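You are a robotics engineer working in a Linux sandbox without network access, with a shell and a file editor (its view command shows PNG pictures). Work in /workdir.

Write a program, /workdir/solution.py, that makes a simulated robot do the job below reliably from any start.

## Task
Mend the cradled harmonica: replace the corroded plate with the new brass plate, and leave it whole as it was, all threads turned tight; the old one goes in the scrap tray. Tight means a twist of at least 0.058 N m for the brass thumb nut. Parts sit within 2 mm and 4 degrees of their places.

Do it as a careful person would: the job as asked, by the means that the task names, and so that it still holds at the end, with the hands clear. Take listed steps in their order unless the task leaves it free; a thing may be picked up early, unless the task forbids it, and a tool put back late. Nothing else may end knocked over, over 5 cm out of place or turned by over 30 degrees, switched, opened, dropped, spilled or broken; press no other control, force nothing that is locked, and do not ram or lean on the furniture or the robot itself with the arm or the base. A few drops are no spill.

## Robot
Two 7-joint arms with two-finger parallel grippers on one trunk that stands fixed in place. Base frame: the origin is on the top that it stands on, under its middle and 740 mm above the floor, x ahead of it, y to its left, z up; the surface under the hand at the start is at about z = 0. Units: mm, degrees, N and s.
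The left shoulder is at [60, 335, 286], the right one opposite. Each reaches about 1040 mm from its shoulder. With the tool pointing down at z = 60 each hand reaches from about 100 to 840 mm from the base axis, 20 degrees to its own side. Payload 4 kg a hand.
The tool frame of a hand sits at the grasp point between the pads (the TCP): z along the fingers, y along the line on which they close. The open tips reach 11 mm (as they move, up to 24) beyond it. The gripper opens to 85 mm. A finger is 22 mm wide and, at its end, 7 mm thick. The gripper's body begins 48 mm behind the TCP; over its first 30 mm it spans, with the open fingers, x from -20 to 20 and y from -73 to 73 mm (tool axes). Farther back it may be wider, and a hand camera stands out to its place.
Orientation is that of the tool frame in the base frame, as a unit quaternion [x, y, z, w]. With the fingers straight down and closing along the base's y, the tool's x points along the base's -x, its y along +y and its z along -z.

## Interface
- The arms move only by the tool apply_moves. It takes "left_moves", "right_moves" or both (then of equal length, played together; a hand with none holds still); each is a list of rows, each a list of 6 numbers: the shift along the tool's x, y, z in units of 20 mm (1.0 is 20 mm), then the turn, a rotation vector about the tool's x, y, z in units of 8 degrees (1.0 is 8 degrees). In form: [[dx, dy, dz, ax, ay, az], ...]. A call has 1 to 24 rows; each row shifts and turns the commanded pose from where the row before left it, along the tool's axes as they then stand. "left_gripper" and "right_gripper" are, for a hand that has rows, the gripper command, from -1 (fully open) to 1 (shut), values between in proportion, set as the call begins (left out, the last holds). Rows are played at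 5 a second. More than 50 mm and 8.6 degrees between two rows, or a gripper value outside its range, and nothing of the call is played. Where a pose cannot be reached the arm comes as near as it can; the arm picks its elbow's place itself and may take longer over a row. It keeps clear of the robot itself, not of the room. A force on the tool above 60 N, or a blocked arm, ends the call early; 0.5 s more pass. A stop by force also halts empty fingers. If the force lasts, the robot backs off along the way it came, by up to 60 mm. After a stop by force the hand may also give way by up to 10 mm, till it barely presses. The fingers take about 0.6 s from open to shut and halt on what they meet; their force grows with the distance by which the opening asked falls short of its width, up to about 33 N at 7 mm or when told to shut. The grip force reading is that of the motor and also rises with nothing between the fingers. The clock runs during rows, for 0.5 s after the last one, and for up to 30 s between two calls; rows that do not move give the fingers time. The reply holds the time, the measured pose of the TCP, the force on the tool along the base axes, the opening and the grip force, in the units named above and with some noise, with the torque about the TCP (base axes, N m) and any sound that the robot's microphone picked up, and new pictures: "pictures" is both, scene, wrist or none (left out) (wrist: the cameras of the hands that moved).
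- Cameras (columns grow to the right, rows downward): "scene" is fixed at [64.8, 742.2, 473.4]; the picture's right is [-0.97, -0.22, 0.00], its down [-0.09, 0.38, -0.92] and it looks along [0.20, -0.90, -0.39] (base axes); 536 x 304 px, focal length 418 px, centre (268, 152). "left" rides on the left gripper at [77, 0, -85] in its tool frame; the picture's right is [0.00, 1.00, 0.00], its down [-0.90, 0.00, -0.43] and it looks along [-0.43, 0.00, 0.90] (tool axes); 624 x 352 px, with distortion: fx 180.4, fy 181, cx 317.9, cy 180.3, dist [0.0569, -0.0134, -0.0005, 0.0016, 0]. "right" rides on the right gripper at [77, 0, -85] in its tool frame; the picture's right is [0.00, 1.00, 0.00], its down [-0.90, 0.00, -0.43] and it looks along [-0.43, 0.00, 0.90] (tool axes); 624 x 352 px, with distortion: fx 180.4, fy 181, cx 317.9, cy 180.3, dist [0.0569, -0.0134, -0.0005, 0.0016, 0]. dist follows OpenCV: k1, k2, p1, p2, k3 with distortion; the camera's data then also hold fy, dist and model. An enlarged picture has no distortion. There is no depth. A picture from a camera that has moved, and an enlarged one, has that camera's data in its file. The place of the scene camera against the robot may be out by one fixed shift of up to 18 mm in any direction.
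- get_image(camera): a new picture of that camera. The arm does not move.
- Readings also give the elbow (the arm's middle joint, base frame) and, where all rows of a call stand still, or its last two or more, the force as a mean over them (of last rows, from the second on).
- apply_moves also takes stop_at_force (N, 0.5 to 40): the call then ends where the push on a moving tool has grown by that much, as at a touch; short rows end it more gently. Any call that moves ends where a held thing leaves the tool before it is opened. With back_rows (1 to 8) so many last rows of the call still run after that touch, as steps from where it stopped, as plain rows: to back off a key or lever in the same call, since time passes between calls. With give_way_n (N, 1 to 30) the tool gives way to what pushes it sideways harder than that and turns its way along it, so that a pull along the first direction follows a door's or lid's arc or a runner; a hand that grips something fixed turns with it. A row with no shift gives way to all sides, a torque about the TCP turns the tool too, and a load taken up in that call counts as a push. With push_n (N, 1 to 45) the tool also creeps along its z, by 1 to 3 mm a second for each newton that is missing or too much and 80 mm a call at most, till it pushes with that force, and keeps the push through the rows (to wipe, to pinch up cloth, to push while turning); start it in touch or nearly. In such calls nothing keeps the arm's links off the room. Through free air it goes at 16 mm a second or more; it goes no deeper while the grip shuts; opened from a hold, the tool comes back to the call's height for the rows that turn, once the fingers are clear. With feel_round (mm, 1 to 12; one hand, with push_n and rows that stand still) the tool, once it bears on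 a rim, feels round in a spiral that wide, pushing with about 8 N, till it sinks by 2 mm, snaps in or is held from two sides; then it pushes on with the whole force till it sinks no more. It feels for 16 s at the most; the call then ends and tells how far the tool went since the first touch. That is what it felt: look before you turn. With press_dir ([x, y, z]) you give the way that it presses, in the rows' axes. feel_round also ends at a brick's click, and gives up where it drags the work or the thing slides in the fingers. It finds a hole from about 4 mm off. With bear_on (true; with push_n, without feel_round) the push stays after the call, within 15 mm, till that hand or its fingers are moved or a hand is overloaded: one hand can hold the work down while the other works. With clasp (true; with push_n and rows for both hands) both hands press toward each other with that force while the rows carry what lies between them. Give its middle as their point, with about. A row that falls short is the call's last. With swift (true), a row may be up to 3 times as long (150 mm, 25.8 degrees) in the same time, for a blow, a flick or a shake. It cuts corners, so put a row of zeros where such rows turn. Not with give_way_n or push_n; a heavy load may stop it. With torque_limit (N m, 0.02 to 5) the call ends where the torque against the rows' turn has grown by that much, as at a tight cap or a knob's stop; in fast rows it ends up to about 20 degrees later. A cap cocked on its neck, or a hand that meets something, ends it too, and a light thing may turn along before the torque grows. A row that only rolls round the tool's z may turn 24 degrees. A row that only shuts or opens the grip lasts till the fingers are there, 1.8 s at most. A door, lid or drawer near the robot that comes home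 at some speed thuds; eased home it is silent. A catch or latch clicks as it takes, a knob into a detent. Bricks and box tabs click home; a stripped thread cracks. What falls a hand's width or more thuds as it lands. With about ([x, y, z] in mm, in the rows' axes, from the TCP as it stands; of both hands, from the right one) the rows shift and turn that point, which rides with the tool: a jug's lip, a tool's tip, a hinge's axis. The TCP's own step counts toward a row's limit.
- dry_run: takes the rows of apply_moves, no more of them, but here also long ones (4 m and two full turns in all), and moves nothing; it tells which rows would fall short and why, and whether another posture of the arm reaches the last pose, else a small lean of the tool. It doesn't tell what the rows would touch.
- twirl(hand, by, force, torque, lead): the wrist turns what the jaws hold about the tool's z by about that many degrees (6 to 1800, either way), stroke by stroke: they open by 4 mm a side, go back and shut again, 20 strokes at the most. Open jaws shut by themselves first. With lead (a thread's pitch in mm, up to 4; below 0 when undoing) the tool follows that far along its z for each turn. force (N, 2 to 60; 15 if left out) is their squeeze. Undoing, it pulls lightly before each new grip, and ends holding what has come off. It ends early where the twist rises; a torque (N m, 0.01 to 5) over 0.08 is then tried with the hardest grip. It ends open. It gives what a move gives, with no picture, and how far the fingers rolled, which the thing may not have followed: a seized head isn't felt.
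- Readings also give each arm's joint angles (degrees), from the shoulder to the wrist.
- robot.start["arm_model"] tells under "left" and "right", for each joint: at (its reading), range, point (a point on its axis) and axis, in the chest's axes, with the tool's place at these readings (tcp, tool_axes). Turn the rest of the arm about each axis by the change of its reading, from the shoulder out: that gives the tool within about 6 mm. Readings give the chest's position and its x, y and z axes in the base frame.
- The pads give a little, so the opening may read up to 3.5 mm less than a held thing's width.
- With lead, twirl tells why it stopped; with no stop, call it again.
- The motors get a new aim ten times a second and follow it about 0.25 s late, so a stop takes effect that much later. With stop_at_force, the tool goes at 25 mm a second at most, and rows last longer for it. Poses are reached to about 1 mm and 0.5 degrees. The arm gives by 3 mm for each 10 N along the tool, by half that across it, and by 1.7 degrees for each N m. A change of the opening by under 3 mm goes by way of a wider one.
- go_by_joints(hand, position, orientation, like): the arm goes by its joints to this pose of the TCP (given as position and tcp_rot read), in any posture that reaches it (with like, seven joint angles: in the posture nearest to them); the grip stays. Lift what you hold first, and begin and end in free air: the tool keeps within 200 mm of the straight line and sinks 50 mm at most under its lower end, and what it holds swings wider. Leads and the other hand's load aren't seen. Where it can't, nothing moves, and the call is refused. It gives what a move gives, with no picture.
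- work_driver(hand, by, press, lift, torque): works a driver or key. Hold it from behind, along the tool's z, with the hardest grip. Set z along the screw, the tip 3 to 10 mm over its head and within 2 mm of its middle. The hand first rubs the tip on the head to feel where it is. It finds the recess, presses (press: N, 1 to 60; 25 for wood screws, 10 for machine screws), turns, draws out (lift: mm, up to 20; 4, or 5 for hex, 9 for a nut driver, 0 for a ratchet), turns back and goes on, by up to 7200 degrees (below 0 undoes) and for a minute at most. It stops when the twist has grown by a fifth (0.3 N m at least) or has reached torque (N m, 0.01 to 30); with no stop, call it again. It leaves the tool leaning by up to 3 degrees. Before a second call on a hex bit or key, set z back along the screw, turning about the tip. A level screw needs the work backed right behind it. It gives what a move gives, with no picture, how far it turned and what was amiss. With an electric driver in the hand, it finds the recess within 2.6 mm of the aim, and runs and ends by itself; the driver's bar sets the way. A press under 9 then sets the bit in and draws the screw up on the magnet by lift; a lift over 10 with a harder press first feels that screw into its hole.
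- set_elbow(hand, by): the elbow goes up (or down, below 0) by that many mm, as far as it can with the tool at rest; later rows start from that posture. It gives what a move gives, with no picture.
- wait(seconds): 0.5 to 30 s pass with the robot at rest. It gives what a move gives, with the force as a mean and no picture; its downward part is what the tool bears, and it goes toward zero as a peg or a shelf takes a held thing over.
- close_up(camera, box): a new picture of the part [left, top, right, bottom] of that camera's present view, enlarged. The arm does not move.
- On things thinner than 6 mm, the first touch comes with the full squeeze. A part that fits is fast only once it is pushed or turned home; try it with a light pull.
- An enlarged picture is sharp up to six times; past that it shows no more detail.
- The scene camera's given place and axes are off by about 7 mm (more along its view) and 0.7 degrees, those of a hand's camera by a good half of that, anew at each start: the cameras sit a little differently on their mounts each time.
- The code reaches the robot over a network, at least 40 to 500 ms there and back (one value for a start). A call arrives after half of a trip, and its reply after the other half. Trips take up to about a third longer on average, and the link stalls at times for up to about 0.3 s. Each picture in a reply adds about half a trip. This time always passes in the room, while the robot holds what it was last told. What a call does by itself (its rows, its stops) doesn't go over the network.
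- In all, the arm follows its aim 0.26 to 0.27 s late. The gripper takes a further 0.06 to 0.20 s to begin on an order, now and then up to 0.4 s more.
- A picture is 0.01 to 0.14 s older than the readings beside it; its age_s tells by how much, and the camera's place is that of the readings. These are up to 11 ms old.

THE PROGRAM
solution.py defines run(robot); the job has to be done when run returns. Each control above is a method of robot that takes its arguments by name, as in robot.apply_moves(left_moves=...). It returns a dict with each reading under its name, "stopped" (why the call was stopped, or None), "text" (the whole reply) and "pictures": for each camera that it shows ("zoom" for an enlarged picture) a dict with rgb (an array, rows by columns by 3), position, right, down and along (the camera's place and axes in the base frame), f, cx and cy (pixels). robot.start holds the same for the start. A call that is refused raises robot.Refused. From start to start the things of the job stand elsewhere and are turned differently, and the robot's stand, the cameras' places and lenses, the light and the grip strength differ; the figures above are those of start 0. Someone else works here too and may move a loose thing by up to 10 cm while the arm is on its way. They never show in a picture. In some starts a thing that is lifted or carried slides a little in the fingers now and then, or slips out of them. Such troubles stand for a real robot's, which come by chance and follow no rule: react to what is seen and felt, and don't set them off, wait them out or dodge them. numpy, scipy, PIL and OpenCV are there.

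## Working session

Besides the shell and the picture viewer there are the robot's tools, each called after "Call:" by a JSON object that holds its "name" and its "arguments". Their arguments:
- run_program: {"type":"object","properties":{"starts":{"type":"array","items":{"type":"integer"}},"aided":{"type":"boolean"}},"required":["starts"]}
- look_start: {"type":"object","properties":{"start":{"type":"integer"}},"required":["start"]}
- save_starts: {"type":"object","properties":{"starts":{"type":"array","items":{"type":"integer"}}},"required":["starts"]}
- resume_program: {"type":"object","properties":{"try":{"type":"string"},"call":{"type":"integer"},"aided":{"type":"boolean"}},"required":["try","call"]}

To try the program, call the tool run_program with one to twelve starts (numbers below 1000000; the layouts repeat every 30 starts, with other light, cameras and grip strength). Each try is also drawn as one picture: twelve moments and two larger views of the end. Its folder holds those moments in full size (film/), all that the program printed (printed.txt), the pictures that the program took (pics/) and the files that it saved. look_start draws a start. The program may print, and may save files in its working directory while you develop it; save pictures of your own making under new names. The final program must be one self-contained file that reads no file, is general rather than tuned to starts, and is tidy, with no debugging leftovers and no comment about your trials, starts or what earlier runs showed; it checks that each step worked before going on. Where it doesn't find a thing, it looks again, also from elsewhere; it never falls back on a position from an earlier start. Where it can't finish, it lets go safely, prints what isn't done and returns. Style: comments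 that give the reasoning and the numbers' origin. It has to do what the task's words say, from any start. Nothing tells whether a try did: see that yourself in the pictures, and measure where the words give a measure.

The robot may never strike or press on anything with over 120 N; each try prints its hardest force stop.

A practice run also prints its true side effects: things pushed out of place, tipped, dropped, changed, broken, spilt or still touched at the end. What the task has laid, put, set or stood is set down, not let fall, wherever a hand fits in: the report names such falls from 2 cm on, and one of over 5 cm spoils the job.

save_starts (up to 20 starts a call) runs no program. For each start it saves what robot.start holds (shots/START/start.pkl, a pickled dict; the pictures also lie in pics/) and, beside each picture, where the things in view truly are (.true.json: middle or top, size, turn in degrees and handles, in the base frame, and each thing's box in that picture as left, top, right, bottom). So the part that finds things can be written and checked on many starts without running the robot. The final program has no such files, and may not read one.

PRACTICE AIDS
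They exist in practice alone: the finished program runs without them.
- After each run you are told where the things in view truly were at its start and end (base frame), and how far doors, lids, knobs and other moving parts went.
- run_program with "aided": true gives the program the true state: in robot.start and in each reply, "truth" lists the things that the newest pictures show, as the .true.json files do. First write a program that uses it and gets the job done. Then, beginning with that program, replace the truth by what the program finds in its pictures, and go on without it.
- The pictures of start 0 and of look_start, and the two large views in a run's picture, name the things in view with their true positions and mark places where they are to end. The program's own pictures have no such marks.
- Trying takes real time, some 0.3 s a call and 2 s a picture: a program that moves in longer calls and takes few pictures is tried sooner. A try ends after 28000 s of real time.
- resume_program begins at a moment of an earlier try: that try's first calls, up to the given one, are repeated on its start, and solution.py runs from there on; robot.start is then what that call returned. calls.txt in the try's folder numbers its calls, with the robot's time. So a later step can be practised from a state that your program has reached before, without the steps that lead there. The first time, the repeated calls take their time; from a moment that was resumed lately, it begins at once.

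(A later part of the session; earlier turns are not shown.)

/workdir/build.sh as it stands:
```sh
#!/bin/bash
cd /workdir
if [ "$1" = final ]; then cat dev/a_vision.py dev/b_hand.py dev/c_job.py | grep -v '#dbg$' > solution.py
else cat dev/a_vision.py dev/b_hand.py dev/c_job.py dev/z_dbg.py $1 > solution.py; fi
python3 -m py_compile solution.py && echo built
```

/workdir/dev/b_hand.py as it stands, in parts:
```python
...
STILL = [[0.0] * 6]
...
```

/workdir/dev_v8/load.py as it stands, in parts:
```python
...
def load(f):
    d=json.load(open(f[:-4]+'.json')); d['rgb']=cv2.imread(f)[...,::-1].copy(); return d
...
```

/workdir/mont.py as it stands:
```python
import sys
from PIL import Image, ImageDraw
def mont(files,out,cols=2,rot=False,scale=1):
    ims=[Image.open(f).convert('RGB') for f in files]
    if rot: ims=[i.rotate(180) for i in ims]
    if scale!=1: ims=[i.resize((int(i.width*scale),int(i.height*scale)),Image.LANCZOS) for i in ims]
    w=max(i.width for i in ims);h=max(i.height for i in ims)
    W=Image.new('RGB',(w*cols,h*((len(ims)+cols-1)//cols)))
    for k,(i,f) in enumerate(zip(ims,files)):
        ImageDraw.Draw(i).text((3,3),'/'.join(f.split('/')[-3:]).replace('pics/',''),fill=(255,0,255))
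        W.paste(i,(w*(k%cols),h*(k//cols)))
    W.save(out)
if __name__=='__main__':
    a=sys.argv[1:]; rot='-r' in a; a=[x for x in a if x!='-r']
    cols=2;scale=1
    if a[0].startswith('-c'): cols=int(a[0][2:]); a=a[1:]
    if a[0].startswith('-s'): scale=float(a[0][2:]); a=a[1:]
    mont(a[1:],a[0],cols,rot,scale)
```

Call:
{"name": "run_program", "arguments": {"starts": [124,1,2,8], "aided": true}}

```text
start 124: the program ran to its end; ended at 679 s after 405 calls; force stops 0; side effects: none; picture: runs/064_start124/film.png
truly, at the start (base frame, mm): brass plate middle [212.0, -120.0, 18.0], turned -90.0 degrees; wooden comb middle [217.0, 95.0, 33.0], turned -90.0 degrees; silver plate middle [217.0, 95.0, 39.0], turned -90.0 degrees; top cover middle [217.0, 95.0, 43.0], turned -90.0 degrees; corroded plate middle [217.0, 95.0, 28.0], turned -90.0 degrees; harp scrap top [317.0, -115.0, 13.0], turned -90.0 degrees; harmonica leaflet middle [503.0, -17.0, 133.0], turned -87.0 degrees; red plug middle [459.0, 468.0, 6.0], turned -90.0 degrees; scrap tray middle [317.0, -115.0, 19.0], turned -90.0 degrees; red plug middle [459.0, 514.0, 6.0], turned -90.0 degrees; red patch lead middle [362.0, 492.0, 3.0]; blue plug middle [459.0, -278.0, 6.0], turned -90.0 degrees; repair board middle [262.0, 95.0, 13.0], turned -90.0 degrees; blue plug middle [459.0, -324.0, 6.0], turned -90.0 degrees; blue patch lead middle [362.0, -301.0, 3.0]; trackball ball middle [222.0, -296.0, 31.0], turned 90.0 degrees
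truly, at the end (base frame, mm): brass plate middle [212.0, -120.0, 18.0], turned -90.0 degrees; wooden comb middle [217.0, 96.0, 34.0], turned -90.0 degrees; silver plate middle [217.0, 96.0, 39.0], turned -90.0 degrees; top cover middle [217.0, 96.0, 43.0], turned -90.0 degrees; brass thumb nut middle [216.0, 218.0, 15.0], turned 157.0 degrees; brass thumb nut middle [217.0, -17.0, 15.0], turned 157.0 degrees; harp scrap top [317.0, -115.0, 13.0], turned -90.0 degrees; lower cover middle [217.0, 96.0, 34.0], turned -90.0 degrees; repair board middle [262.0, 95.0, 13.0], turned -90.0 degrees; scrap tray middle [317.0, -115.0, 19.0], turned -90.0 degrees; harmonica leaflet middle [503.0, -17.0, 133.0], turned -87.0 degrees; red t-shirt middle [347.0, 683.0, 48.0]; white tub middle [325.0, 675.0, 43.0], turned -90.0 degrees; red patch lead middle [362.0, 492.0, 3.0]; red plug middle [459.0, 514.0, 6.0], turned -90.0 degrees; red plug middle [459.0, 468.0, 6.0], turned -90.0 degrees
z_error -0.30
board again ['9.00', '8.90']
cover top (46.0) ['46.00', '46.00', '46.10']
side 0 tips 3.6 was 3.77 w 21.7/21.7 up 4.5 F [0.04 0.03 0.08] cover 43.0 t0 silver 39.0 t0
side 0 tips 3.0 was 2.77 w 20.8/20.4 up 4.4 F [ 0.05 -0.03  0.15] cover 43.0 t0 silver 39.0 t0
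side 0 tips 2.4 was 1.98 w 27.9/27.9 up 3.3 F [ 0.05 -0.11 -0.26] cover 47.0 t0 silver 39.0 t0
side 0 tips 1.8 was 2.07 w 23.3/20.3 up 5.9 F [-0.1   0.06 -0.06] cover 43.0 t0 silver 39.0 t0
side 0 tips 1.2 was 1.48 w 28.0/28.0 up 7.4 F [ 0.05 -0.06 -0.18] cover 50.0 t0 silver 39.0 t0
side 0 tips 0.6 was 0.98 w 27.9/27.9 up 6.6 F [-0.24 -0.14 -0.24] cover 49.0 t0 silver 39.0 t0
side 0 tips 0.3 was 0.17 w 28.0/28.0 up 4.1 F [-0.09  0.13 -0.11] cover 47.0 t0 silver 39.0 t0
side 0 tips 0.0 was -0.03 w 28.1/28.1 up 3.3 F [ 0.02  0.12 -0.19] cover 46.0 t0 silver 39.0 t0
side 0 tips -0.4 was -0.23 w 27.9/27.9 up 4.3 F [-0.05  0.13 -0.15] cover 47.0 t0 silver 39.0 t0
side 0 tips -0.8 was -0.93 w 28.1/28.1 up 4.3 F [ 0.29 -0.01 -0.17] cover 48.0 t0 silver 39.0 t0
side 1 tips 1.2 was 0.98 w 23.9/20.7 up 7.7 F [-0.04  0.02 -0.15] cover 43.0 t0 silver 39.0 t0
side -1 tips 1.2 was 1.48 w 28.1/28.1 up 3.4 F [ 0.06  0.07 -0.26] cover 46.0 t0 silver 39.0 t0
side 1 tips 0.6 was 0.57 w 27.9/27.9 up 7.3 F [-0.05 -0.03 -0.13] cover 50.0 t2 silver 39.0 t0
side -1 tips 0.6 was 0.87 w 27.9/27.9 up 3.7 F [ 0.12 -0.22 -0.3 ] cover 47.0 t0 silver 39.0 t0

start 1: the program ran to its end; ended at 840 s after 500 calls; force stops 0; side effects: none; picture: runs/064_start1/film.png
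truly, at the start (base frame, mm): brass plate middle [212.0, -120.0, 18.0], turned -90.0 degrees; wooden comb middle [217.0, 95.0, 33.0], turned -90.0 degrees; silver plate middle [217.0, 95.0, 39.0], turned -90.0 degrees; top cover middle [217.0, 95.0, 43.0], turned -90.0 degrees; brass thumb nut middle [217.0, 168.0, 47.0], turned -90.0 degrees; brass thumb nut middle [217.0, 22.0, 47.0], turned -90.0 degrees; corroded plate middle [217.0, 95.0, 28.0], turned -90.0 degrees; harp scrap top [308.0, -48.0, 13.0], turned 98.0 degrees; harmonica leaflet middle [482.0, 27.0, 133.0], turned -89.0 degrees; scrap tray middle [308.0, -48.0, 19.0], turned 98.0 degrees; repair board middle [262.0, 95.0, 13.0], turned -90.0 degrees; trackball ball middle [244.0, -289.0, 31.0], turned 88.0 degrees; blue plug middle [459.0, -278.0, 6.0], turned -90.0 degrees; red plug middle [459.0, 468.0, 6.0], turned -90.0 degrees; blue patch lead middle [362.0, -301.0, 3.0]; small white dish middle [244.0, -289.0, 10.0], turned -92.0 degrees
truly, at the end (base frame, mm): brass plate middle [212.0, -120.0, 18.0], turned -90.0 degrees; wooden comb middle [217.0, 94.0, 34.0], turned -90.0 degrees; silver plate middle [217.0, 94.0, 39.0], turned -90.0 degrees; top cover middle [218.0, 94.0, 43.0], turned -90.0 degrees; brass thumb nut middle [217.0, 214.0, 15.0], turned 157.0 degrees; brass thumb nut middle [217.0, -18.0, 15.0], turned 157.0 degrees; corroded plate middle [217.0, 94.0, 28.0], turned -90.0 degrees; harp scrap top [308.0, -48.0, 13.0], turned 98.0 degrees; lower cover middle [217.0, 94.0, 34.0], turned -90.0 degrees; repair board middle [262.0, 95.0, 13.0], turned -90.0 degrees; scrap tray middle [308.0, -48.0, 19.0], turned 98.0 degrees; harmonica leaflet middle [482.0, 27.0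, 133.0], turned -89.0 degrees; red t-shirt middle [347.0, 683.0, 48.0]; white tub middle [325.0, 675.0, 43.0], turned -90.0 degrees; red patch lead middle [362.0, 492.0, 3.0]; red plug middle [459.0, 514.0, 6.0], turned -90.0 degrees
z_error -0.50
board again ['9.10', '9.20']
cover top (46.0) ['46.00', '45.90', '45.90']
side 0 tips 3.6 was 3.68 w 21.6/21.6 up 4.9 F [0.06 0.05 0.  ] cover 43.0 t0 silver 39.0 t0
side 0 tips 3.0 was 2.98 w 20.7/20.7 up 4.5 F [-0.01 -0.05 -0.16] cover 43.0 t0 silver 39.0 t0
side 0 tips 2.4 was 2.37 w 21.4/20.8 up 4.8 F [ 0.05 -0.09 -0.18] cover 43.0 t0 silver 39.0 t0
side 0 tips 1.8 was 1.77 w 28.3/28.3 up 4.2 F [-0.12 -0.05 -0.33] cover 47.0 t0 silver 39.0 t0
side 0 tips 1.2 was 1.37 w 28.0/28.0 up 3.3 F [ 0.11 -0.15 -0.27] cover 46.0 t0 silver 39.0 t0
side 0 tips 0.6 was 0.68 w 28.0/28.0 up 3.4 F [-0.01 -0.19 -0.33] cover 46.0 t0 silver 39.0 t0
side 0 tips 0.3 was 0.57 w 28.0/28.0 up 6.5 F [-0.23  0.05 -0.18] cover 49.0 t0 silver 39.0 t0
side 0 tips 0.0 was -0.23 w 27.9/27.9 up 3.9 F [ 0.01 -0.37 -0.53] cover 47.0 t0 silver 39.0 t0
side 0 tips -0.4 was -0.33 w 28.2/28.2 up 4.9 F [-0.02  0.09 -0.14] cover 48.0 t1 silver 39.0 t0
side 0 tips -0.8 was -0.33 w 27.9/27.9 up 4.1 F [-0.04  0.04 -0.11] cover 48.0 t0 silver 39.0 t0
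side 1 tips 1.2 was 1.07 w 27.9/27.9 up 4.4 F [ 0.2   0.06 -0.11] cover 47.0 t2 silver 39.0 t0
side -1 tips 1.2 was 1.18 w 28.0/28.0 up 6.5 F [-0.25  0.1  -0.31] cover 49.0 t1 silver 39.0 t0
side 1 tips 0.6 was 0.77 w 28.1/28.1 up 5.7 F [ 0.09  0.19 -0.7 ] cover 49.0 t1 silver 39.0 t0
side -1 tips 0.6 was 0.77 w 28.1/28.1 up 6.4 F [-0.01 -0.07 -0.12] cover 49.0 t0 silver 39.0 t0

start 2: the program ran to its end; ended at 754 s after 515 calls; force stops 0; side effects: none; picture: runs/064_start2/film.png
truly, at the start (base frame, mm): brass plate middle [262.0, -170.0, 18.0], turned -90.0 degrees; wooden comb middle [267.0, 45.0, 33.0], turned -90.0 degrees; silver plate middle [267.0, 45.0, 39.0], turned -90.0 degrees; top cover middle [267.0, 45.0, 43.0], turned -90.0 degrees; brass thumb nut middle [267.0, 118.0, 47.0], turned -90.0 degrees; brass thumb nut middle [267.0, -28.0, 47.0], turned -90.0 degrees; corroded plate middle [267.0, 45.0, 28.0], turned -90.0 degrees; harp scrap top [166.0, -181.0, 4.0], turned -96.0 degrees; harmonica leaflet middle [556.0, 17.0, 133.0], turned -97.0 degrees; repair board middle [312.0, 45.0, 13.0], turned -90.0 degrees; blue patch lead middle [412.0, -351.0, 3.0]; blue plug middle [509.0, -328.0, 6.0], turned -90.0 degrees; trackball ball middle [276.0, -366.0, 31.0], turned 95.0 degrees; blue plug middle [509.0, -373.0, 6.0], turned -90.0 degrees; red plug middle [509.0, 419.0, 6.0], turned -90.0 degrees; small white dish middle [276.0, -366.0, 10.0], turned -85.0 degrees
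truly, at the end (base frame, mm): brass plate middle [262.0, -170.0, 18.0], turned -90.0 degrees; wooden comb middle [267.0, 46.0, 34.0], turned -90.0 degrees; silver plate middle [268.0, 46.0, 39.0], turned -90.0 degrees; top cover middle [268.0, 47.0, 43.0], turned -90.0 degrees; brass thumb nut middle [268.0, 166.0, 15.0], turned 157.0 degrees; brass thumb nut middle [267.0, -65.0, 15.0], turned 157.0 degrees; corroded plate middle [268.0, 46.0, 28.0], turned -90.0 degrees; harp scrap top [166.0, -181.0, 4.0], turned -96.0 degrees; lower cover middle [268.0, 46.0, 34.0], turned -90.0 degrees; repair board middle [312.0, 45.0, 13.0], turned -90.0 degrees; scrap tray middle [166.0, -181.0, 10.0], turned -96.0 degrees; harmonica leaflet middle [556.0, 17.0, 133.0], turned -97.0 degrees; red t-shirt middle [397.0, 633.0, 48.0]; white tub middle [375.0, 625.0, 43.0], turned -90.0 degrees; red patch lead middle [412.0, 442.0, 3.0]; red plug middle [509.0, 464.0, 6.0], turned -90.0 degrees
z_error -0.30
board again ['9.10', '9.10']
cover top (46.0) ['45.90', '45.90', '45.90']
side 0 tips 3.6 was 3.87 w 21.7/21.7 up 4.3 F [ 0.15 -0.11 -0.23] cover 43.0 t0 silver 39.0 t0
side 0 tips 3.0 was 3.27 w 20.8/20.8 up 4.1 F [ 0.03  0.04 -0.02] cover 43.0 t0 silver 39.0 t0
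side 0 tips 2.4 was 2.17 w 22.6/21.2 up 4.8 F [-0.07  0.09 -0.08] cover 43.0 t0 silver 39.0 t0
side 0 tips 1.8 was 1.67 w 28.0/28.0 up 4.7 F [ 0.1   0.   -0.37] cover 47.0 t0 silver 39.0 t0
side 0 tips 1.2 was 1.37 w 27.9/27.9 up 6.8 F [ 0.   -0.06 -0.22] cover 50.0 t0 silver 39.0 t0
side 0 tips 0.6 was 0.57 w 27.8/27.8 up 7.6 F [-0.08 -0.26 -0.2 ] cover 50.0 t0 silver 39.0 t0
side 0 tips 0.3 was 0.27 w 28.0/28.0 up 3.6 F [ 0.08  0.06 -0.04] cover 47.0 t0 silver 39.0 t0
side 0 tips 0.0 was -0.03 w 28.0/28.0 up 3.4 F [ 0.04 -0.12 -0.16] cover 47.0 t1 silver 39.0 t0
side 0 tips -0.4 was -0.43 w 28.1/28.1 up 4.9 F [-0.57  0.09 -0.41] cover 48.0 t0 silver 39.0 t0
side 0 tips -0.8 was -1.23 w 28.2/28.2 up 4.5 F [ 0.23 -1.22  0.11] cover 48.0 t2 silver 39.0 t0
side 1 tips 1.2 was 1.07 w 27.9/27.9 up 3.4 F [ 0.05 -0.05 -0.24] cover 46.0 t0 silver 39.0 t0
side -1 tips 1.2 was 1.48 w 21.4/21.4 up 5.9 F [0.15 0.12 0.05] cover 43.0 t0 silver 39.0 t0
side 1 tips 0.6 was 0.57 w 27.9/27.9 up 4.5 F [-0.02  0.04 -0.21] cover 47.0 t0 silver 39.0 t0
side -1 tips 0.6 was 0.47 w 28.1/28.1 up 7.3 F [ 0.02  0.09 -0.1 ] cover 50.0 t1 silver 39.0 t0

start 8: the program ran to its end; ended at 820 s after 448 calls; force stops 0; side effects: none; picture: runs/064_start8/film.png
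truly, at the start (base frame, mm): brass plate middle [262.0, -70.0, 18.0], turned -90.0 degrees; wooden comb middle [267.0, 145.0, 33.0], turned -90.0 degrees; silver plate middle [267.0, 145.0, 39.0], turned -90.0 degrees; top cover middle [267.0, 145.0, 43.0], turned -90.0 degrees; brass thumb nut middle [267.0, 218.0, 47.0], turned -90.0 degrees; brass thumb nut middle [267.0, 72.0, 47.0], turned -90.0 degrees; corroded plate middle [267.0, 145.0, 28.0], turned -90.0 degrees; harp scrap top [367.0, -65.0, 13.0], turned -90.0 degrees; scrap tray middle [367.0, -65.0, 19.0], turned -90.0 degrees; harmonica leaflet middle [550.0, 86.0, 133.0], turned -91.0 degrees; red plug middle [509.0, 519.0, 6.0], turned -90.0 degrees; red plug middle [509.0, 564.0, 6.0], turned -90.0 degrees; red patch lead middle [412.0, 542.0, 3.0]; repair board middle [312.0, 145.0, 13.0], turned -90.0 degrees; trackball ball middle [262.0, -248.0, 31.0], turned 62.0 degrees; blue patch lead middle [412.0, -251.0, 3.0]
truly, at the end (base frame, mm): brass plate middle [262.0, -70.0, 18.0], turned -90.0 degrees; wooden comb middle [267.0, 145.0, 34.0], turned -90.0 degrees; silver plate middle [267.0, 145.0, 39.0], turned -90.0 degrees; top cover middle [268.0, 145.0, 43.0], turned -90.0 degrees; brass thumb nut middle [267.0, 265.0, 15.0], turned 157.0 degrees; brass thumb nut middle [268.0, 32.0, 15.0], turned 157.0 degrees; corroded plate middle [267.0, 145.0, 28.0], turned -90.0 degrees; harp scrap top [367.0, -65.0, 13.0], turned -90.0 degrees; lower cover middle [267.0, 145.0, 34.0], turned -90.0 degrees; repair board middle [312.0, 145.0, 13.0], turned -90.0 degrees; scrap tray middle [367.0, -65.0, 19.0], turned -90.0 degrees; harmonica leaflet middle [550.0, 86.0, 133.0], turned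 -91.0 degrees; red t-shirt middle [397.0, 733.0, 48.0]; red patch lead middle [412.0, 542.0, 3.0]; white tub middle [375.0, 725.0, 43.0], turned -90.0 degrees; trackball ball middle [262.0, -248.0, 31.0], turned 62.0 degrees
z_error -0.30
board again ['8.90', '9.20']
cover top (46.0) ['45.90', '45.80', '46.00']
side 0 tips 3.6 was 3.87 w 21.6/21.6 up 4.7 F [0.02 0.09 0.11] cover 43.0 t0 silver 39.0 t0
side 0 tips 3.0 was 2.98 w 21.6/21.6 up 4.5 F [ 0.04 -0.31  0.29] cover 43.0 t0 silver 39.0 t0
side 0 tips 2.4 was 2.27 w 21.8/20.8 up 3.5 F [-0.02  0.2   0.11] cover 43.0 t0 silver 39.0 t0
side 0 tips 1.8 was 1.48 w 27.9/27.9 up 3.4 F [-0.05  0.09 -0.12] cover 46.0 t0 silver 39.0 t0
side 0 tips 1.2 was 1.37 w 28.2/28.2 up 3.6 F [-0.08 -0.06 -0.3 ] cover 46.0 t0 silver 39.0 t0
side 0 tips 0.6 was 0.98 w 27.8/27.8 up 3.4 F [ 0.07  0.09 -0.12] cover 46.0 t0 silver 39.0 t0
side 0 tips 0.3 was 0.27 w 27.8/27.8 up 6.5 F [-0.16 -0.08 -0.27] cover 50.0 t0 silver 39.0 t0
side 0 tips 0.0 was 0.27 w 28.2/28.2 up 3.9 F [-0.17  0.03 -0.35] cover 46.0 t0 silver 39.0 t0
side 0 tips -0.4 was -0.13 w 27.8/27.8 up 3.5 F [-0.06 -0.37 -0.5 ] cover 46.0 t0 silver 39.0 t0
side 0 tips -0.8 was -1.03 w 27.8/27.8 up 5.2 F [-0.05 -0.06 -0.2 ] cover 49.0 t1 silver 39.0 t0
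side 1 tips 1.2 was 1.27 w 28.0/28.0 up 3.4 F [ 0.12 -0.01 -0.2 ] cover 46.0 t0 silver 39.0 t0
side -1 tips 1.2 was 1.27 w 28.2/28.2 up 3.5 F [-0.03 -0.06 -0.26] cover 46.0 t0 silver 39.0 t0
side 1 tips 0.6 was 0.77 w 27.9/27.9 up 7.6 F [ 0.06 -0.19 -0.41] cover 50.0 t0 silver 39.0 t0
side -1 tips 0.6 was 0.57 w 28.0/28.0 up 7.3 F [-0.17  0.18 -0.04] cover 50.0 t1 silver 39.0 t0
```

```bash
cd /workdir && cp final_v2.py solution.py
```

```text
(no output)
```

```bash
cd /workdir && awk '$1+0>=40 && $1+0<=58' runs/063_start124/calls.txt; echo; awk '$1+0>=168 && $1+0<=214' runs/063_start124/calls.txt; python3 - <<'EOF'
import json
for s,ns in ((124,(173,175,192,195)),(115,(176,179,205,208))):
    for n in ns:
        print(s,n,json.load(open(f'runs/063_start{s}/pics/{n}_zoom.json'))['position'])
EOF
```

```text
40 60.4 s apply_moves
41 63.5 s apply_moves
42 65.8 s apply_moves
43 67.3 s apply_moves
44 68.8 s apply_moves
45 70.8 s apply_moves
46 72.9 s apply_moves
47 73.1 s close_up
48 75.5 s apply_moves
49 78.5 s apply_moves
50 78.7 s close_up
51 81.6 s apply_moves
52 83.3 s apply_moves
53 85.1 s apply_moves
54 86.4 s apply_moves
55 91.2 s apply_moves
56 96.4 s apply_moves
57 97.7 s apply_moves
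58 102.6 s apply_moves

168 365.1 s apply_moves
169 366.4 s apply_moves
170 367.4 s apply_moves
171 368.3 s apply_moves
172 369.3 s apply_moves
173 372.4 s apply_moves
174 375.5 s apply_moves
175 376.7 s apply_moves
176 379.0 s apply_moves
177 379.2 s close_up
178 381.6 s apply_moves
179 381.8 s close_up
180 384.5 s apply_moves
181 384.7 s close_up
182 387.1 s apply_moves
183 387.3 s close_up
184 389.2 s apply_moves
185 390.8 s apply_moves
186 393.5 s apply_moves
187 394.9 s apply_moves
188 396.2 s apply_moves
189 397.5 s apply_moves
190 398.7 s apply_moves
191 400.0 s apply_moves
192 401.4 s apply_moves
193 403.3 s apply_moves
194 404.2 s apply_moves
195 405.2 s apply_moves
196 410.9 s apply_moves
197 413.1 s apply_moves
198 416.2 s apply_moves
199 418.6 s apply_moves
200 419.9 s apply_moves
201 421.1 s apply_moves
202 422.6 s apply_moves
203 425.5 s apply_moves
204 425.8 s close_up
205 427.7 s apply_moves
206 430.4 s apply_moves
207 430.6 s get_image
208 433.3 s apply_moves
209 436.3 s apply_moves
210 436.5 s close_up
211 438.8 s apply_moves
212 439.0 s close_up
213 441.3 s apply_moves
214 441.5 s close_up
124 173 [216.8, 5.8, 174.6]
124 175 [215.9, 153.5, 173.8]
124 192 [216.4, 173.5, 161.1]
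124 195 [215.9, 152.9, 160.4]
115 176 [219.0, 6.0, 174.5]
115 179 [218.6, 151.6, 173.3]
115 205 [218.9, 172.1, 161.0]
115 208 [219.6, 151.7, 160.2]
```

```bash
cd /workdir && awk '$1+0>=138 && $1+0<=168' runs/063_start124/calls.txt; echo; awk '$1+0>=30 && $1+0<=40' runs/063_start124/calls.txt; grep -n "touch\|felt" -B8 runs/064_start124/log.txt | head -30 | cut -c1-170; python3 mont.py -r -c2 -s1.2 /tmp/m124.png runs/063_start124/pics/{192,193,195}_zoom.png runs/063_start115/pics/205_zoom.png
```

```text
138 322.0 s apply_moves
139 322.2 s close_up
140 324.5 s apply_moves
141 324.7 s close_up
142 326.0 s apply_moves
143 327.5 s apply_moves
144 328.8 s apply_moves
145 329.8 s apply_moves
146 330.7 s apply_moves
147 331.6 s apply_moves
148 332.6 s apply_moves
149 333.5 s apply_moves
150 334.4 s apply_moves
151 335.8 s apply_moves
152 336.9 s apply_moves
153 338.9 s apply_moves
154 340.2 s apply_moves
155 341.6 s apply_moves
156 343.5 s apply_moves
157 343.7 s close_up
158 344.1 s close_up
159 346.1 s apply_moves
160 346.3 s close_up
161 348.3 s apply_moves
162 351.5 s apply_moves
163 354.6 s apply_moves
164 360.1 s apply_moves
165 361.5 s apply_moves
166 362.8 s apply_moves
167 364.0 s apply_moves
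168 365.1 s apply_moves

30 42.7 s close_up
31 44.8 s apply_moves
32 47.1 s apply_moves
33 47.4 s get_image
34 50.5 s apply_moves
35 50.7 s close_up
36 53.0 s apply_moves
37 55.2 s apply_moves
38 58.5 s apply_moves
39 59.4 s apply_moves
40 60.4 s apply_moves
55-claim Place(centre=array([216.68, 218.35,   9.  ]), heading=np.float64(89.96103577155387), pitch=0.0, tipped=0) 0.0
56-claim Place(centre=array([216.68, -17.15,   9.  ]), heading=np.float64(89.96103577155387), pitch=0.0, tipped=0) 0.0
57-  #36 t53 n4  p [281.3  96.1 234.3] h89.8 F [ 0.7 -0.3 -0.4] T [0.02, 0.02, -0.03] w 36.3 g 0.1 J [62, 26, 0, 85, 0, 68, 27] 
58-  #37 t55 n7 {'right_': 0.91} p [275.1  95.2  90.2] h90.0 F [-0.9  0.4  0.7] T [0.02, -0.08, 0.0] w 4.8 g 0.1 J [62, 37, 0, 97, 1, 45, 26] 
59-  #38 t58 n13 {'stop_a': 4} p [275.2  95.5  41.4] h90.0 F [-0.2 -0.1  0.7] T [0.02, 0.0, 0.0] w 4.8 g 0.0 J [63, 42, 0, 99, 0, 38, 27] 
60-  #39 t62 n12 {'push_n': 1.5} p [275.3  95.3  34.1] h90.0 F [ 0.1  0.  -0.1] T [-0.03, 0.0, 0.02] w 4.8 g 0.1 J [63, 42, 0, 100, 0, 37, 27] 
61-  #40 t64 n5 {'push_n': 1.5} p [274.7  95.4  33.2] h90.0 F [-0.4 -0.5  1.8] T [-0.08, -0.1, 0.01] w 2.8 g 0.0 J [63, 43, 0, 99, 0, 37, 27] 
62-  #41 t65 n4 {'push_n': 1.5} p [275.3  95.7  33.1] h90.0 F [-0.2 -0.2  0.7] T [-0.03, -0.01, -0.04] w 3.9 g 0.1 J [63, 43, 0, 99, 0, 37, 27] 
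63:felt True 8.7
64-  #42 t67 n4  p [275.5  95.3  89. ] h90.0 F [-0.3  0.1  0. ] T [-0.02, 0.0, -0.01] w 3.9 g 0.1 J [63, 37, 0, 97, 0, 44, 27] 
65-  #43 t68 n2 {'right_': 0.91} p [275.8  95.5  90.1] h90.0 F [-0.4  0.2  0.6] T [-0.04, 0.02, -0.01] w 3.9 g 0.0 J [63, 37, 0, 97, 0, 45, 27] 
66-  #44 t71 n13 {'stop_a': 4} p [274.6  95.2  42. ] h90.0 F [ 0.3 -0.3 -0.5] T [-0.01, 0.01, 0.0] w 3.9 g 0.0 J [62, 42, 0, 99, 0, 38, 27] 
67-  #45 t72 n1 {'stop_a': 4} p [274.7  95.4  42.4] h90.0 F [-0.2  0.3  0.3] T [-0.03, 0.02, 0.0] w 3.9 g 0.0 J [62, 42, 0, 99, 0, 38, 27] 
68-  #46 t76 n12 {'push_n': 1.5} p [275.2  95.2  34.6] h90.0 F [0.1 0.1 0.1] T [-0.03, 0.01, -0.03] w 3.9 g 0.1 J [62, 42, 0, 100, 0, 37, 27] 
69-  #47 t77 n6 {'push_n': 1.5} p [275.6  95.3  33.4] h90.0 F [ 0.  -0.1  1.2] T [-0.04, -0.03, 0.02] w 3.9 g 0.1 J [62, 43, 0, 99, 0, 37, 27] 
70-  #48 t79 n4 {'push_n': 1.5} p [275.5  95.3  33.4] h90.0 F [-0.2 -0.   1.6] T [0.02, 0.0, 0.03] w 3.9 g 0.0 J [62, 43, 0, 99, 0, 37, 27] 
71:felt True 9.0
72-  #49 t80 n4  p [274.9  95.8  90. ] h90.0 F [-0.1  0.2 -0.1] T [0.03, 0.02, -0.02] w 3.9 g 0.0 J [62, 37, 0, 97, 0, 44, 26] 
73-  #50 t82 n2 {'right_': 0.91} p [275.1  95.2  89.2] h89.8 F [ 0.  -0.4  0.2] T [0.0, 0.04, 0.0] w 3.9 g 0.1 J [62, 37, 0, 97, 0, 45, 26] 
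74-  #51 t85 n13 {'stop_a': 4} p [275.6  96.   41.5] h89.8 F [0.  0.  0.4] T [-0.04, -0.01, 0.04] w 3.9 g 0.0 J [62, 42, 0, 99, 0, 38, 26] 
75-  #52 t86 n1 {'stop_a': 4} p [275.6  96.   41.5] h89.8 F [ 0.6  0.2 -0.1] T [-0.04, -0.01, -0.01] w 3.9 g 0.1 J [62, 42, 0, 99, 0, 38, 26] 
76-  #53 t87 n1 {'stop_a': 4} p [275.   95.1  41.4] h89.8 F [-0.1  0.5 -0.2] T [-0.02, -0.03, -0.04] w 3.9 g 0.0 J [62, 42, 0, 99, 0, 38, 26] 
77-  #54 t90 n12 {'push_n': 1.5} p [275.2  95.2  34.3] h89.8 F [-0.   0.1  0.1] T [-0.04, 0.01, -0.04] w 3.9 g 0.1 J [62, 43, 0, 99, 0, 37, 26] 
78-  #55 t92 n5 {'push_n': 1.5} p [275.3  95.4  33.3] h89.8 F [-0.1 -0.3  2.1] T [0.01, 0.02, -0.01] w 3.3 g 0.1 J [62, 43, 0, 99, 0, 37, 26] 
79-  #56 t93 n4 {'push_n': 1.5} p [275.3  95.4  33.3] h89.8 F [-0.2 -0.4  1.7] T [0.01, 0.01, 0.0] w 3.3 g 0.1 J [62, 43, 0, 99, 0, 37, 26] 
80:felt True 8.9
81-  #57 t95 n4  p [275.3  95.9  89.6] h90.0 F [ 0.3 -0.8 -0.7] T [-0.01, -0.03, 0.01] w 3.7 g 0.0 J [62, 37, -1, 97, 1, 45, 25] 
82-  #58 t96 n4 {'right_': 0.91} p [216.7  94.9  89.5] h90.0 F [-0.8 -0.1  0.7] T [0.01, -0.01, 0.02] w 3.7 g 0.1 J [68, 35, -1, 102, 1, 42, 19] 
83-  #59 t98 n4 {'stop_a': 4} p [216.7  95.2  76.7] h90.0 F [-1.1 -0.4 -0.8] T [0.02, 0.03, 0.01] w 3.7 g 0.0 J [68, 36, -1, 103, 1, 40, 19] 
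84-  #60 t101 n12 {'push_n': 1.5} p [216.8  95.3  70.3] h90.0 F [-0.  -0.1  0.5] T [-0.01, -0.04, -0.01] w 3.7 g 0.0 J [68, 37, -1, 103, 1, 39, 19] 
```

View /tmp/m124.png

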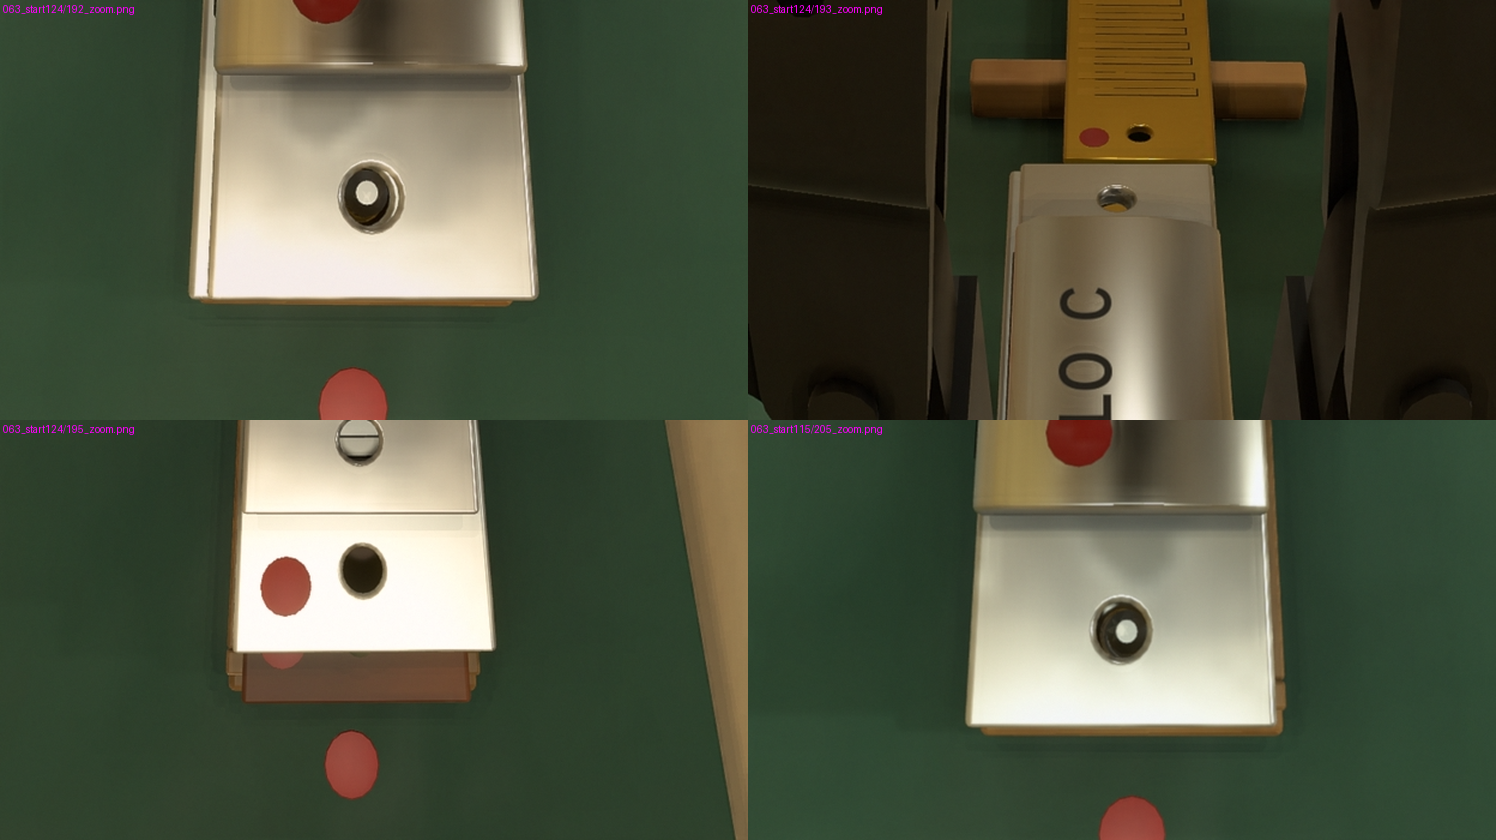

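```bash
cd /workdir && cat > dev/x18.py <<'EOF'

def run(robot):
    s = robot.start
    print({k: v for k, v in s.items() if k.startswith('right')})
    def show(rep):
        print([(x['name'], x['centre'], x['tilt']) for x in rep.get('truth', []) if any(n in x['name'] for n in ('silver', 'top cover'))])
    show(robot.get_image(camera='right'))
    for i in range(4):
        r = robot.apply_moves(right_moves=STILL * 3, push_n=3, press_dir=[0, 0, -1])
        r = robot.apply_moves(right_moves=STILL * 12)
        print(r['right_position'], r.get('right_mean force'), r['right_grip_width'], r['right_grasp_force'])
        show(robot.get_image(camera='right'))
EOF
./build.sh dev/x18.py
```

```text
built
```

Call:
{"name": "resume_program", "arguments": {"try": "063_start124", "call": 152, "aided": true}}

```text
start 124: the program ran to its end; ended at 357 s after 13 calls; force stops 0; side effects: harp lid is still touched; picture: runs/065_start124/film.png
truly, at the start (base frame, mm): brass plate middle [212.0, -120.0, 18.0], turned -90.0 degrees; wooden comb middle [217.0, 95.0, 33.0], turned -90.0 degrees; silver plate middle [217.0, 95.0, 39.0], turned -90.0 degrees; top cover middle [217.0, 95.0, 43.0], turned -90.0 degrees; corroded plate middle [217.0, 95.0, 28.0], turned -90.0 degrees; harp scrap top [317.0, -115.0, 13.0], turned -90.0 degrees; harmonica leaflet middle [503.0, -17.0, 133.0], turned -87.0 degrees; red plug middle [459.0, 468.0, 6.0], turned -90.0 degrees; scrap tray middle [317.0, -115.0, 19.0], turned -90.0 degrees; red plug middle [459.0, 514.0, 6.0], turned -90.0 degrees; red patch lead middle [362.0, 492.0, 3.0]; blue plug middle [459.0, -278.0, 6.0], turned -90.0 degrees; repair board middle [262.0, 95.0, 13.0], turned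 -90.0 degrees; blue plug middle [459.0, -324.0, 6.0], turned -90.0 degrees; blue patch lead middle [362.0, -301.0, 3.0]; trackball ball middle [222.0, -296.0, 31.0], turned 90.0 degrees
truly, at the end (base frame, mm): brass plate middle [212.0, -120.0, 18.0], turned -90.0 degrees; silver plate middle [217.0, 94.0, 39.0], turned -90.0 degrees; top cover middle [216.0, 95.0, 55.0], turned -90.0 degrees; brass thumb nut middle [217.0, 220.0, 15.0], turned 157.0 degrees; corroded plate middle [217.0, 95.0, 28.0], turned -90.0 degrees; harp scrap top [317.0, -115.0, 13.0], turned -90.0 degrees; lower cover middle [217.0, 95.0, 34.0], turned -90.0 degrees; repair board middle [262.0, 95.0, 13.0], turned -90.0 degrees; scrap tray middle [317.0, -115.0, 19.0], turned -90.0 degrees; harmonica leaflet middle [503.0, -17.0, 133.0], turned -87.0 degrees; red t-shirt middle [347.0, 683.0, 48.0]; white tub middle [325.0, 675.0, 43.0], turned -90.0 degrees; red patch lead middle [362.0, 492.0, 3.0]; red plug middle [459.0, 514.0, 6.0], turned -90.0 degrees; red plug middle [459.0, 468.0, 6.0], turned -90.0 degrees; trackball ball middle [222.0, -296.0, 31.0], turned 90.0 degrees
{'right_position': [216.4, 95.9, 64.4], 'right_tcp_rot': [0.705, 0.71, -0.002, -0.001], 'right_ft_force': [0.1, 0.3, 0.5], 'right_mean force': [0.22, 0.58, 1.03], 'right_torque': [0.03, -0.01, -0.03], 'right_grip_width': 28.1, 'right_grasp_force': 24.5, 'right_joint angles': [64.1, 38.2, -8.1, 103.2, 7.6, 39.3, 14.0], 'right_elbow': [180.1, -97.5, 618.5], "right joints allow a turn about the tool's z of": [240.0, -210.0]}
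[('silver plate', [217.0, 95.0, 39.0], 0), ('top cover', [217.0, 95.0, 43.0], 0)]
[216.5, 96.2, 66.8] [0.12, 0.11, -0.78] 28.1 24.7
[('silver plate', [217.0, 95.0, 41.0], 0), ('top cover', [216.0, 95.0, 45.0], 0)]
[216.6, 96.0, 70.2] [-0.09, -0.02, -0.24] 28.1 24.8
[('silver plate', [217.0, 94.0, 39.0], 0), ('top cover', [216.0, 95.0, 48.0], 0)]
[216.5, 96.4, 73.4] [0.04, 0.24, -0.3] 28.1 24.1
[('silver plate', [217.0, 94.0, 39.0], 0), ('top cover', [216.0, 95.0, 51.0], 0)]
[216.6, 96.1, 76.9] [-0.07, 0.07, -0.32] 28.1 24.6
[('silver plate', [217.0, 94.0, 39.0], 0), ('top cover', [216.0, 95.0, 55.0], 0)]
```

```bash
cd /workdir && cp final_v2.py solution.py
```

```text
(no output)
```

```bash
cd /workdir && grep -n "#dbg" dev/c_job.py | cut -c1-170 | head -60; sed -n '/def comes_free/,/def leaves_studs/p' dev/c_job.py; grep -n "STEP\|== \|step" runs/055_start60/log.txt | head -20 | cut -c1-140
```

```text
103:        log("measure", part.name, place.centre, place.heading, place.pitch, "span", span, "dots", np.array(dots))  #dbg
117:        log("nut top", top)  #dbg
198:        log("studs", self.studs.ravel(), apart(*self.studs))  #dbg
207:        log("confirm", tip)  #dbg
229:        log("felt", touched, hand.p[2] - tips)  #dbg
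289:        log("mount", hand.mount, "nut", guess, "misfit", np.abs(fit.fun[6:]).max() * 0.1)  #dbg
294:        log("dots", dots)  #dbg
324:                log("SETBACK", "ready", trouble)  #dbg
335:        log("grasp", part.name, hand.width, "shift", shift, "lean", lean)  #dbg
351:            log("pull", part.name, free, hand.force, up)  #dbg
367:        state(self)  #dbg
388:        log("side force", hand.force)  #dbg
456:            log("overlap", hold.shift[0], lean, overlap)  #dbg
479:        log("set down", part.name, hand.p[2] - point[2])  #dbg
514:        log("tip grip", hand.p - point)  #dbg
543:            state(self)  #dbg
572:        log("RAKE")  #dbg
573:        state(self)  #dbg
588:        log("TOPPLE", part.name, outward)  #dbg
589:        state(self)  #dbg
622:        log("in tray", score, inside.max(0))  #dbg
652:        log("in hand", hand.turn.inv().apply(np.array(holes) - hand.p).ravel(), "span", apart(*holes))  #dbg
678:            log("fit", part.name, hand.p[2] - depth - part.seat, (hand.p - point)[:2])  #dbg
682:                log("rubbed", hand.p[2] - depth - part.seat)  #dbg
687:                state(self)  #dbg
752:            log("nut foot", hand.p[2] - depth, (hand.p - point)[:2], "inside", inside)  #dbg
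774:        state(self)  #dbg
779:            state(self)  #dbg
811:            log("off", off, self.middle - self.home.mean(0))  #dbg
812:            state(self)  #dbg
870:                log("SETBACK", step.__name__, part.name, trouble)  #dbg
871:                state(self)  #dbg
901:    robot = Logged(robot)  #dbg
    def comes_free(self, part, rise):
        """Draws the held part up. If it sticks or brings more than its own weight along, it is put back.

        With the noise of the reading, a free nut pulls with 0.5 N at the most and a free plate with 1 N.
        """
        hand, start, limit = self.hand, self.hand.p[2], 0.75 if part in NUTS else 1.5
        for up in (1.5, rise) if part in NUTS else (rise,):
            free = hand.draw_up(start + up, 2 * limit)
            hand.play(STILL * 6)
            # Friction in the cradle can bear the harmonica's weight, but only with a push from the side.
            load = np.linalg.norm(hand.force) if part in NUTS and up == rise else -hand.force[2]
            log("pull", part.name, free, hand.force, up)  #dbg
            if not free or load > limit:
                hand.sink(start)
                return False
        return True

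    def lift(self, part, place):
        """Straight up till clear of the studs, then level at carrying height."""
        hand = self.hand
        point, heading, lean = pose_for(Place(at_height(place.centre, part.carry), place.heading), self.hold)
        on_studs = apart(place.centre, self.middle) < LENGTH and place.centre[2] > 24
        if not self.comes_free(part, max(on_studs * (STUD_TIP + 1 - place.centre[2]), 3)):
            raise Trouble(f"the {part.name} is caught")
        hand.rise(point[2], step=10)
        if place.pitch:
            hand.move(at_height(point, hand.p[2]), heading, lean)
        state(self)  #dbg

    def leaves_studs(self, part):
```

```bash
cd /workdir && python3 - <<'EOF'
import glob,re,numpy as np,collections
np.set_printoptions(precision=2,suppress=True,linewidth=200)
D=collections.defaultdict(list)
for f in glob.glob('runs/0[3-6]*/log.txt'):
    for l in open(f):
        m=re.match(r'pull (.*?) (True|False) \[(.*)\] ?(.*)',l)
        if m and m[2]=='True':
            F=np.array(m[3].split(),float); up=float(m[4]) if m[4].strip() else -1
            D[(m[1], 'studs' if up>5 else 'free')].append(-F[2])
for k,v in sorted(D.items()):
    v=np.sort(v); print(k,len(v),'med %.2f sd %.2f'%(np.median(v),v.std()),v[:3],v[-6:])
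EOF
grep -h "pull top cover" -B4 runs/055_start6[0-3]/log.txt | cut -c1-130 | head -40
```

```text
('brass plate', 'free') 90 med 0.48 sd 0.15 [0.07 0.18 0.2 ] [0.71 0.73 0.73 0.77 0.83 0.91]
('brass plate', 'studs') 2 med 0.46 sd 0.10 [0.36 0.57] [0.36 0.57]
('comb', 'free') 40 med 0.21 sd 0.12 [-0.06 -0.   -0.  ] [0.34 0.35 0.38 0.39 0.45 0.45]
('comb', 'studs') 35 med 0.25 sd 0.18 [0.01 0.03 0.03] [0.36 0.43 0.51 0.65 0.72 0.77]
('corroded plate', 'free') 12 med 0.52 sd 0.18 [0.23 0.26 0.28] [0.52 0.6  0.61 0.65 0.76 0.77]
('corroded plate', 'studs') 38 med 0.48 sd 0.14 [0.18 0.26 0.26] [0.66 0.66 0.66 0.67 0.72 0.89]
('left nut', 'free') 167 med 0.09 sd 0.43 [-0.2  -0.19 -0.19] [1.64 1.66 1.68 1.68 1.74 2.28]
('right nut', 'free') 134 med 0.10 sd 0.33 [-0.21 -0.19 -0.18] [1.15 1.16 1.18 1.5  1.6  1.85]
('silver plate', 'free') 33 med 0.49 sd 0.17 [-0.31  0.18  0.27] [0.56 0.59 0.64 0.64 0.64 0.68]
('silver plate', 'studs') 35 med 0.47 sd 0.12 [0.28 0.29 0.29] [0.57 0.6  0.61 0.62 0.69 0.74]
('top cover', 'free') 63 med 0.25 sd 0.11 [0.03 0.1  0.1 ] [0.42 0.44 0.44 0.46 0.48 0.53]
('top cover', 'studs') 35 med 0.26 sd 0.12 [-0.    0.03  0.06] [0.35 0.37 0.37 0.37 0.43 0.43]
side force [-0.05 -0.02  0.12]
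  #184 t347 n6 {'push_n': 3.0} p [216.1  94.2  72. ] h90.3 F [ 0.2 -0.2 -0.1] T [-0.02, -0.04, 0.0] w 28.0 g 30.0 J [63, 37, -9, 1
  #185 t348 n3 {'push_n': 3.0} p [216.2  93.9  76. ] h90.3 F [-0.   0.1 -0.2] T [-0.02, -0.04, 0.01] w 28.0 g 30.2 J [63, 36, -9, 
  #186 t350 n6  p [216.2  94.   76. ] h90.3 F [-0.  -0.1 -0.3] T [-0.02, 0.0, 0.02] w 28.0 g 29.9 J [63, 36, -9, 103, 9, 40, 12] 
pull top cover True [-0.02 -0.12 -0.31] 8.3
--
  #451 t739 n2  p [322.6 143.6  33.6] h90.3 F [-0.3 -0.8  3.2] T [0.16, 0.03, 0.06] w 27.9 g 29.9 J [50, 50, -18, 85, 19, 47, 14] 
grasp top cover 27.9 shift [ 0.47 -0.3  24.6 ] lean 0
  #452 t740 n3 {'push_n': 3.0} p [322.1 143.2  38.5] h90.3 F [-0.1 -0.2 -0.2] T [0.01, -0.03, 0.01] w 27.9 g 30.2 J [50, 50, -18, 
  #453 t742 n6  p [322.2 143.1  38.4] h90.3 F [-0.3  0.1 -0.3] T [0.01, 0.01, 0.0] w 27.9 g 30.2 J [50, 50, -18, 85, 19, 47, 14] 
pull top cover True [-0.28  0.06 -0.27] 3
--
side force [ 0.16 -0.11  0.34]
  #153 t360 n6 {'push_n': 3.0} p [216.8  94.4  72. ] h90.4 F [ 0.1 -0.3 -0.4] T [-0.01, -0.03, -0.02] w 28.3 g 20.0 J [70, 36, 0, 
  #154 t361 n3 {'push_n': 3.0} p [216.8  94.   76.5] h90.4 F [ 0.2 -0.  -0.4] T [0.01, 0.0, 0.0] w 28.3 g 20.5 J [70, 36, 0, 103, 
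  #155 t363 n6  p [216.8  94.   76.3] h90.4 F [-0.   0.1 -0.4] T [0.0, 0.02, -0.01] w 28.3 g 19.9 J [70, 36, 0, 103, 0, 40, 20] 
pull top cover True [-0.02  0.07 -0.37] 8.3
--
  #427 t819 n2  p [253.9 303.1  33.1] h180.5 F [-0.7 -0.9  2.6] T [0.04, 0.03, 0.02] w 27.8 g 19.6 J [54, 76, -63, 49, 62, 80, 81]
grasp top cover 27.8 shift [ 0.99 -0.24 24.1 ] lean 0
  #428 t821 n3 {'push_n': 3.0} p [254.2 303.2  38.1] h180.5 F [ 0.3 -0.1 -0.2] T [0.0, 0.01, -0.02] w 27.8 g 19.3 J [54, 75, -63, 
  #429 t823 n6  p [254.3 303.2  38. ] h180.5 F [-0.2 -0.2 -0.5] T [0.03, 0.02, 0.01] w 27.8 g 20.1 J [54, 75, -63, 49, 62, 80, 82]
pull top cover True [-0.17 -0.2  -0.46] 3
--
side force [-0.06 -0.16 -0.35]
  #157 t332 n6 {'push_n': 3.0} p [268.3  43.9  71.9] h89.7 F [-0.2  0.  -0.2] T [0.0, -0.01, -0.01] w 27.7 g 23.6 J [50, 35, -14, 
  #158 t333 n3 {'push_n': 3.0} p [268.1  43.5  75.3] h89.7 F [-0.1 -0.1  0.1] T [0.0, 0.03, 0.03] w 27.7 g 23.6 J [50, 35, -14, 10
  #159 t335 n6  p [268.   43.4  76.1] h89.7 F [ 0.4  0.  -0.1] T [0.02, -0.02, 0.03] w 27.7 g 24.1 J [50, 35, -14, 108, 13, 38, 16
pull top cover True [ 0.37  0.05 -0.12] 8.3
--
  #449 t751 n2  p [374.2 -62.9  33.4] h89.7 F [ 0.4 -0.6  2.4] T [0.09, -0.04, -0.06] w 27.9 g 24.5 J [39, 38, -1, 112, 1, 28, 48]
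grasp top cover 27.9 shift [-0.06 -0.27 24.4 ] lean 0
  #450 t752 n3 {'push_n': 3.0} p [373.6 -63.3  37.7] h89.7 F [ 0.2 -0.1  0.1] T [-0.03, 0.01, -0.03] w 27.9 g 24.1 J [39, 37, -1, 
  #451 t754 n6  p [373.7 -63.4  37.8] h89.7 F [-0.  -0.1 -0.2] T [0.01, 0.01, -0.04] w 27.9 g 24.6 J [39, 37, -1, 112, 1, 29, 48] 
pull top cover True [-0.01 -0.1  -0.25] 3
--
side force [ 0.34 -0.05  0.03]
  #157 t342 n6 {'push_n': 3.0} p [217.2  93.7  71.7] h90.0 F [ 0.1 -0.2 -0.1] T [-0.02, -0.02, -0.03] w 27.9 g 37.7 J [68, 36, -2,
  #158 t343 n3 {'push_n': 3.0} p [216.5  94.   75.1] h90.0 F [-0.  -0.1 -0.4] T [0.04, -0.05, 0.02] w 27.9 g 37.6 J [68, 36, -2, 1
  #159 t345 n6  p [216.5  93.7  75.9] h90.0 F [-0.   0.1 -0.1] T [0.03, -0.01, -0.05] w 27.9 g 37.8 J [68, 36, -2, 103, 2, 40, 18]
```

```bash
cd /workdir && cmp solution.py final_v2.py && cmp solution.py runs/063_start115/solution.py && echo final && grep -c "dbg\|truth\|open(" solution.py
```

```text
final
0
```

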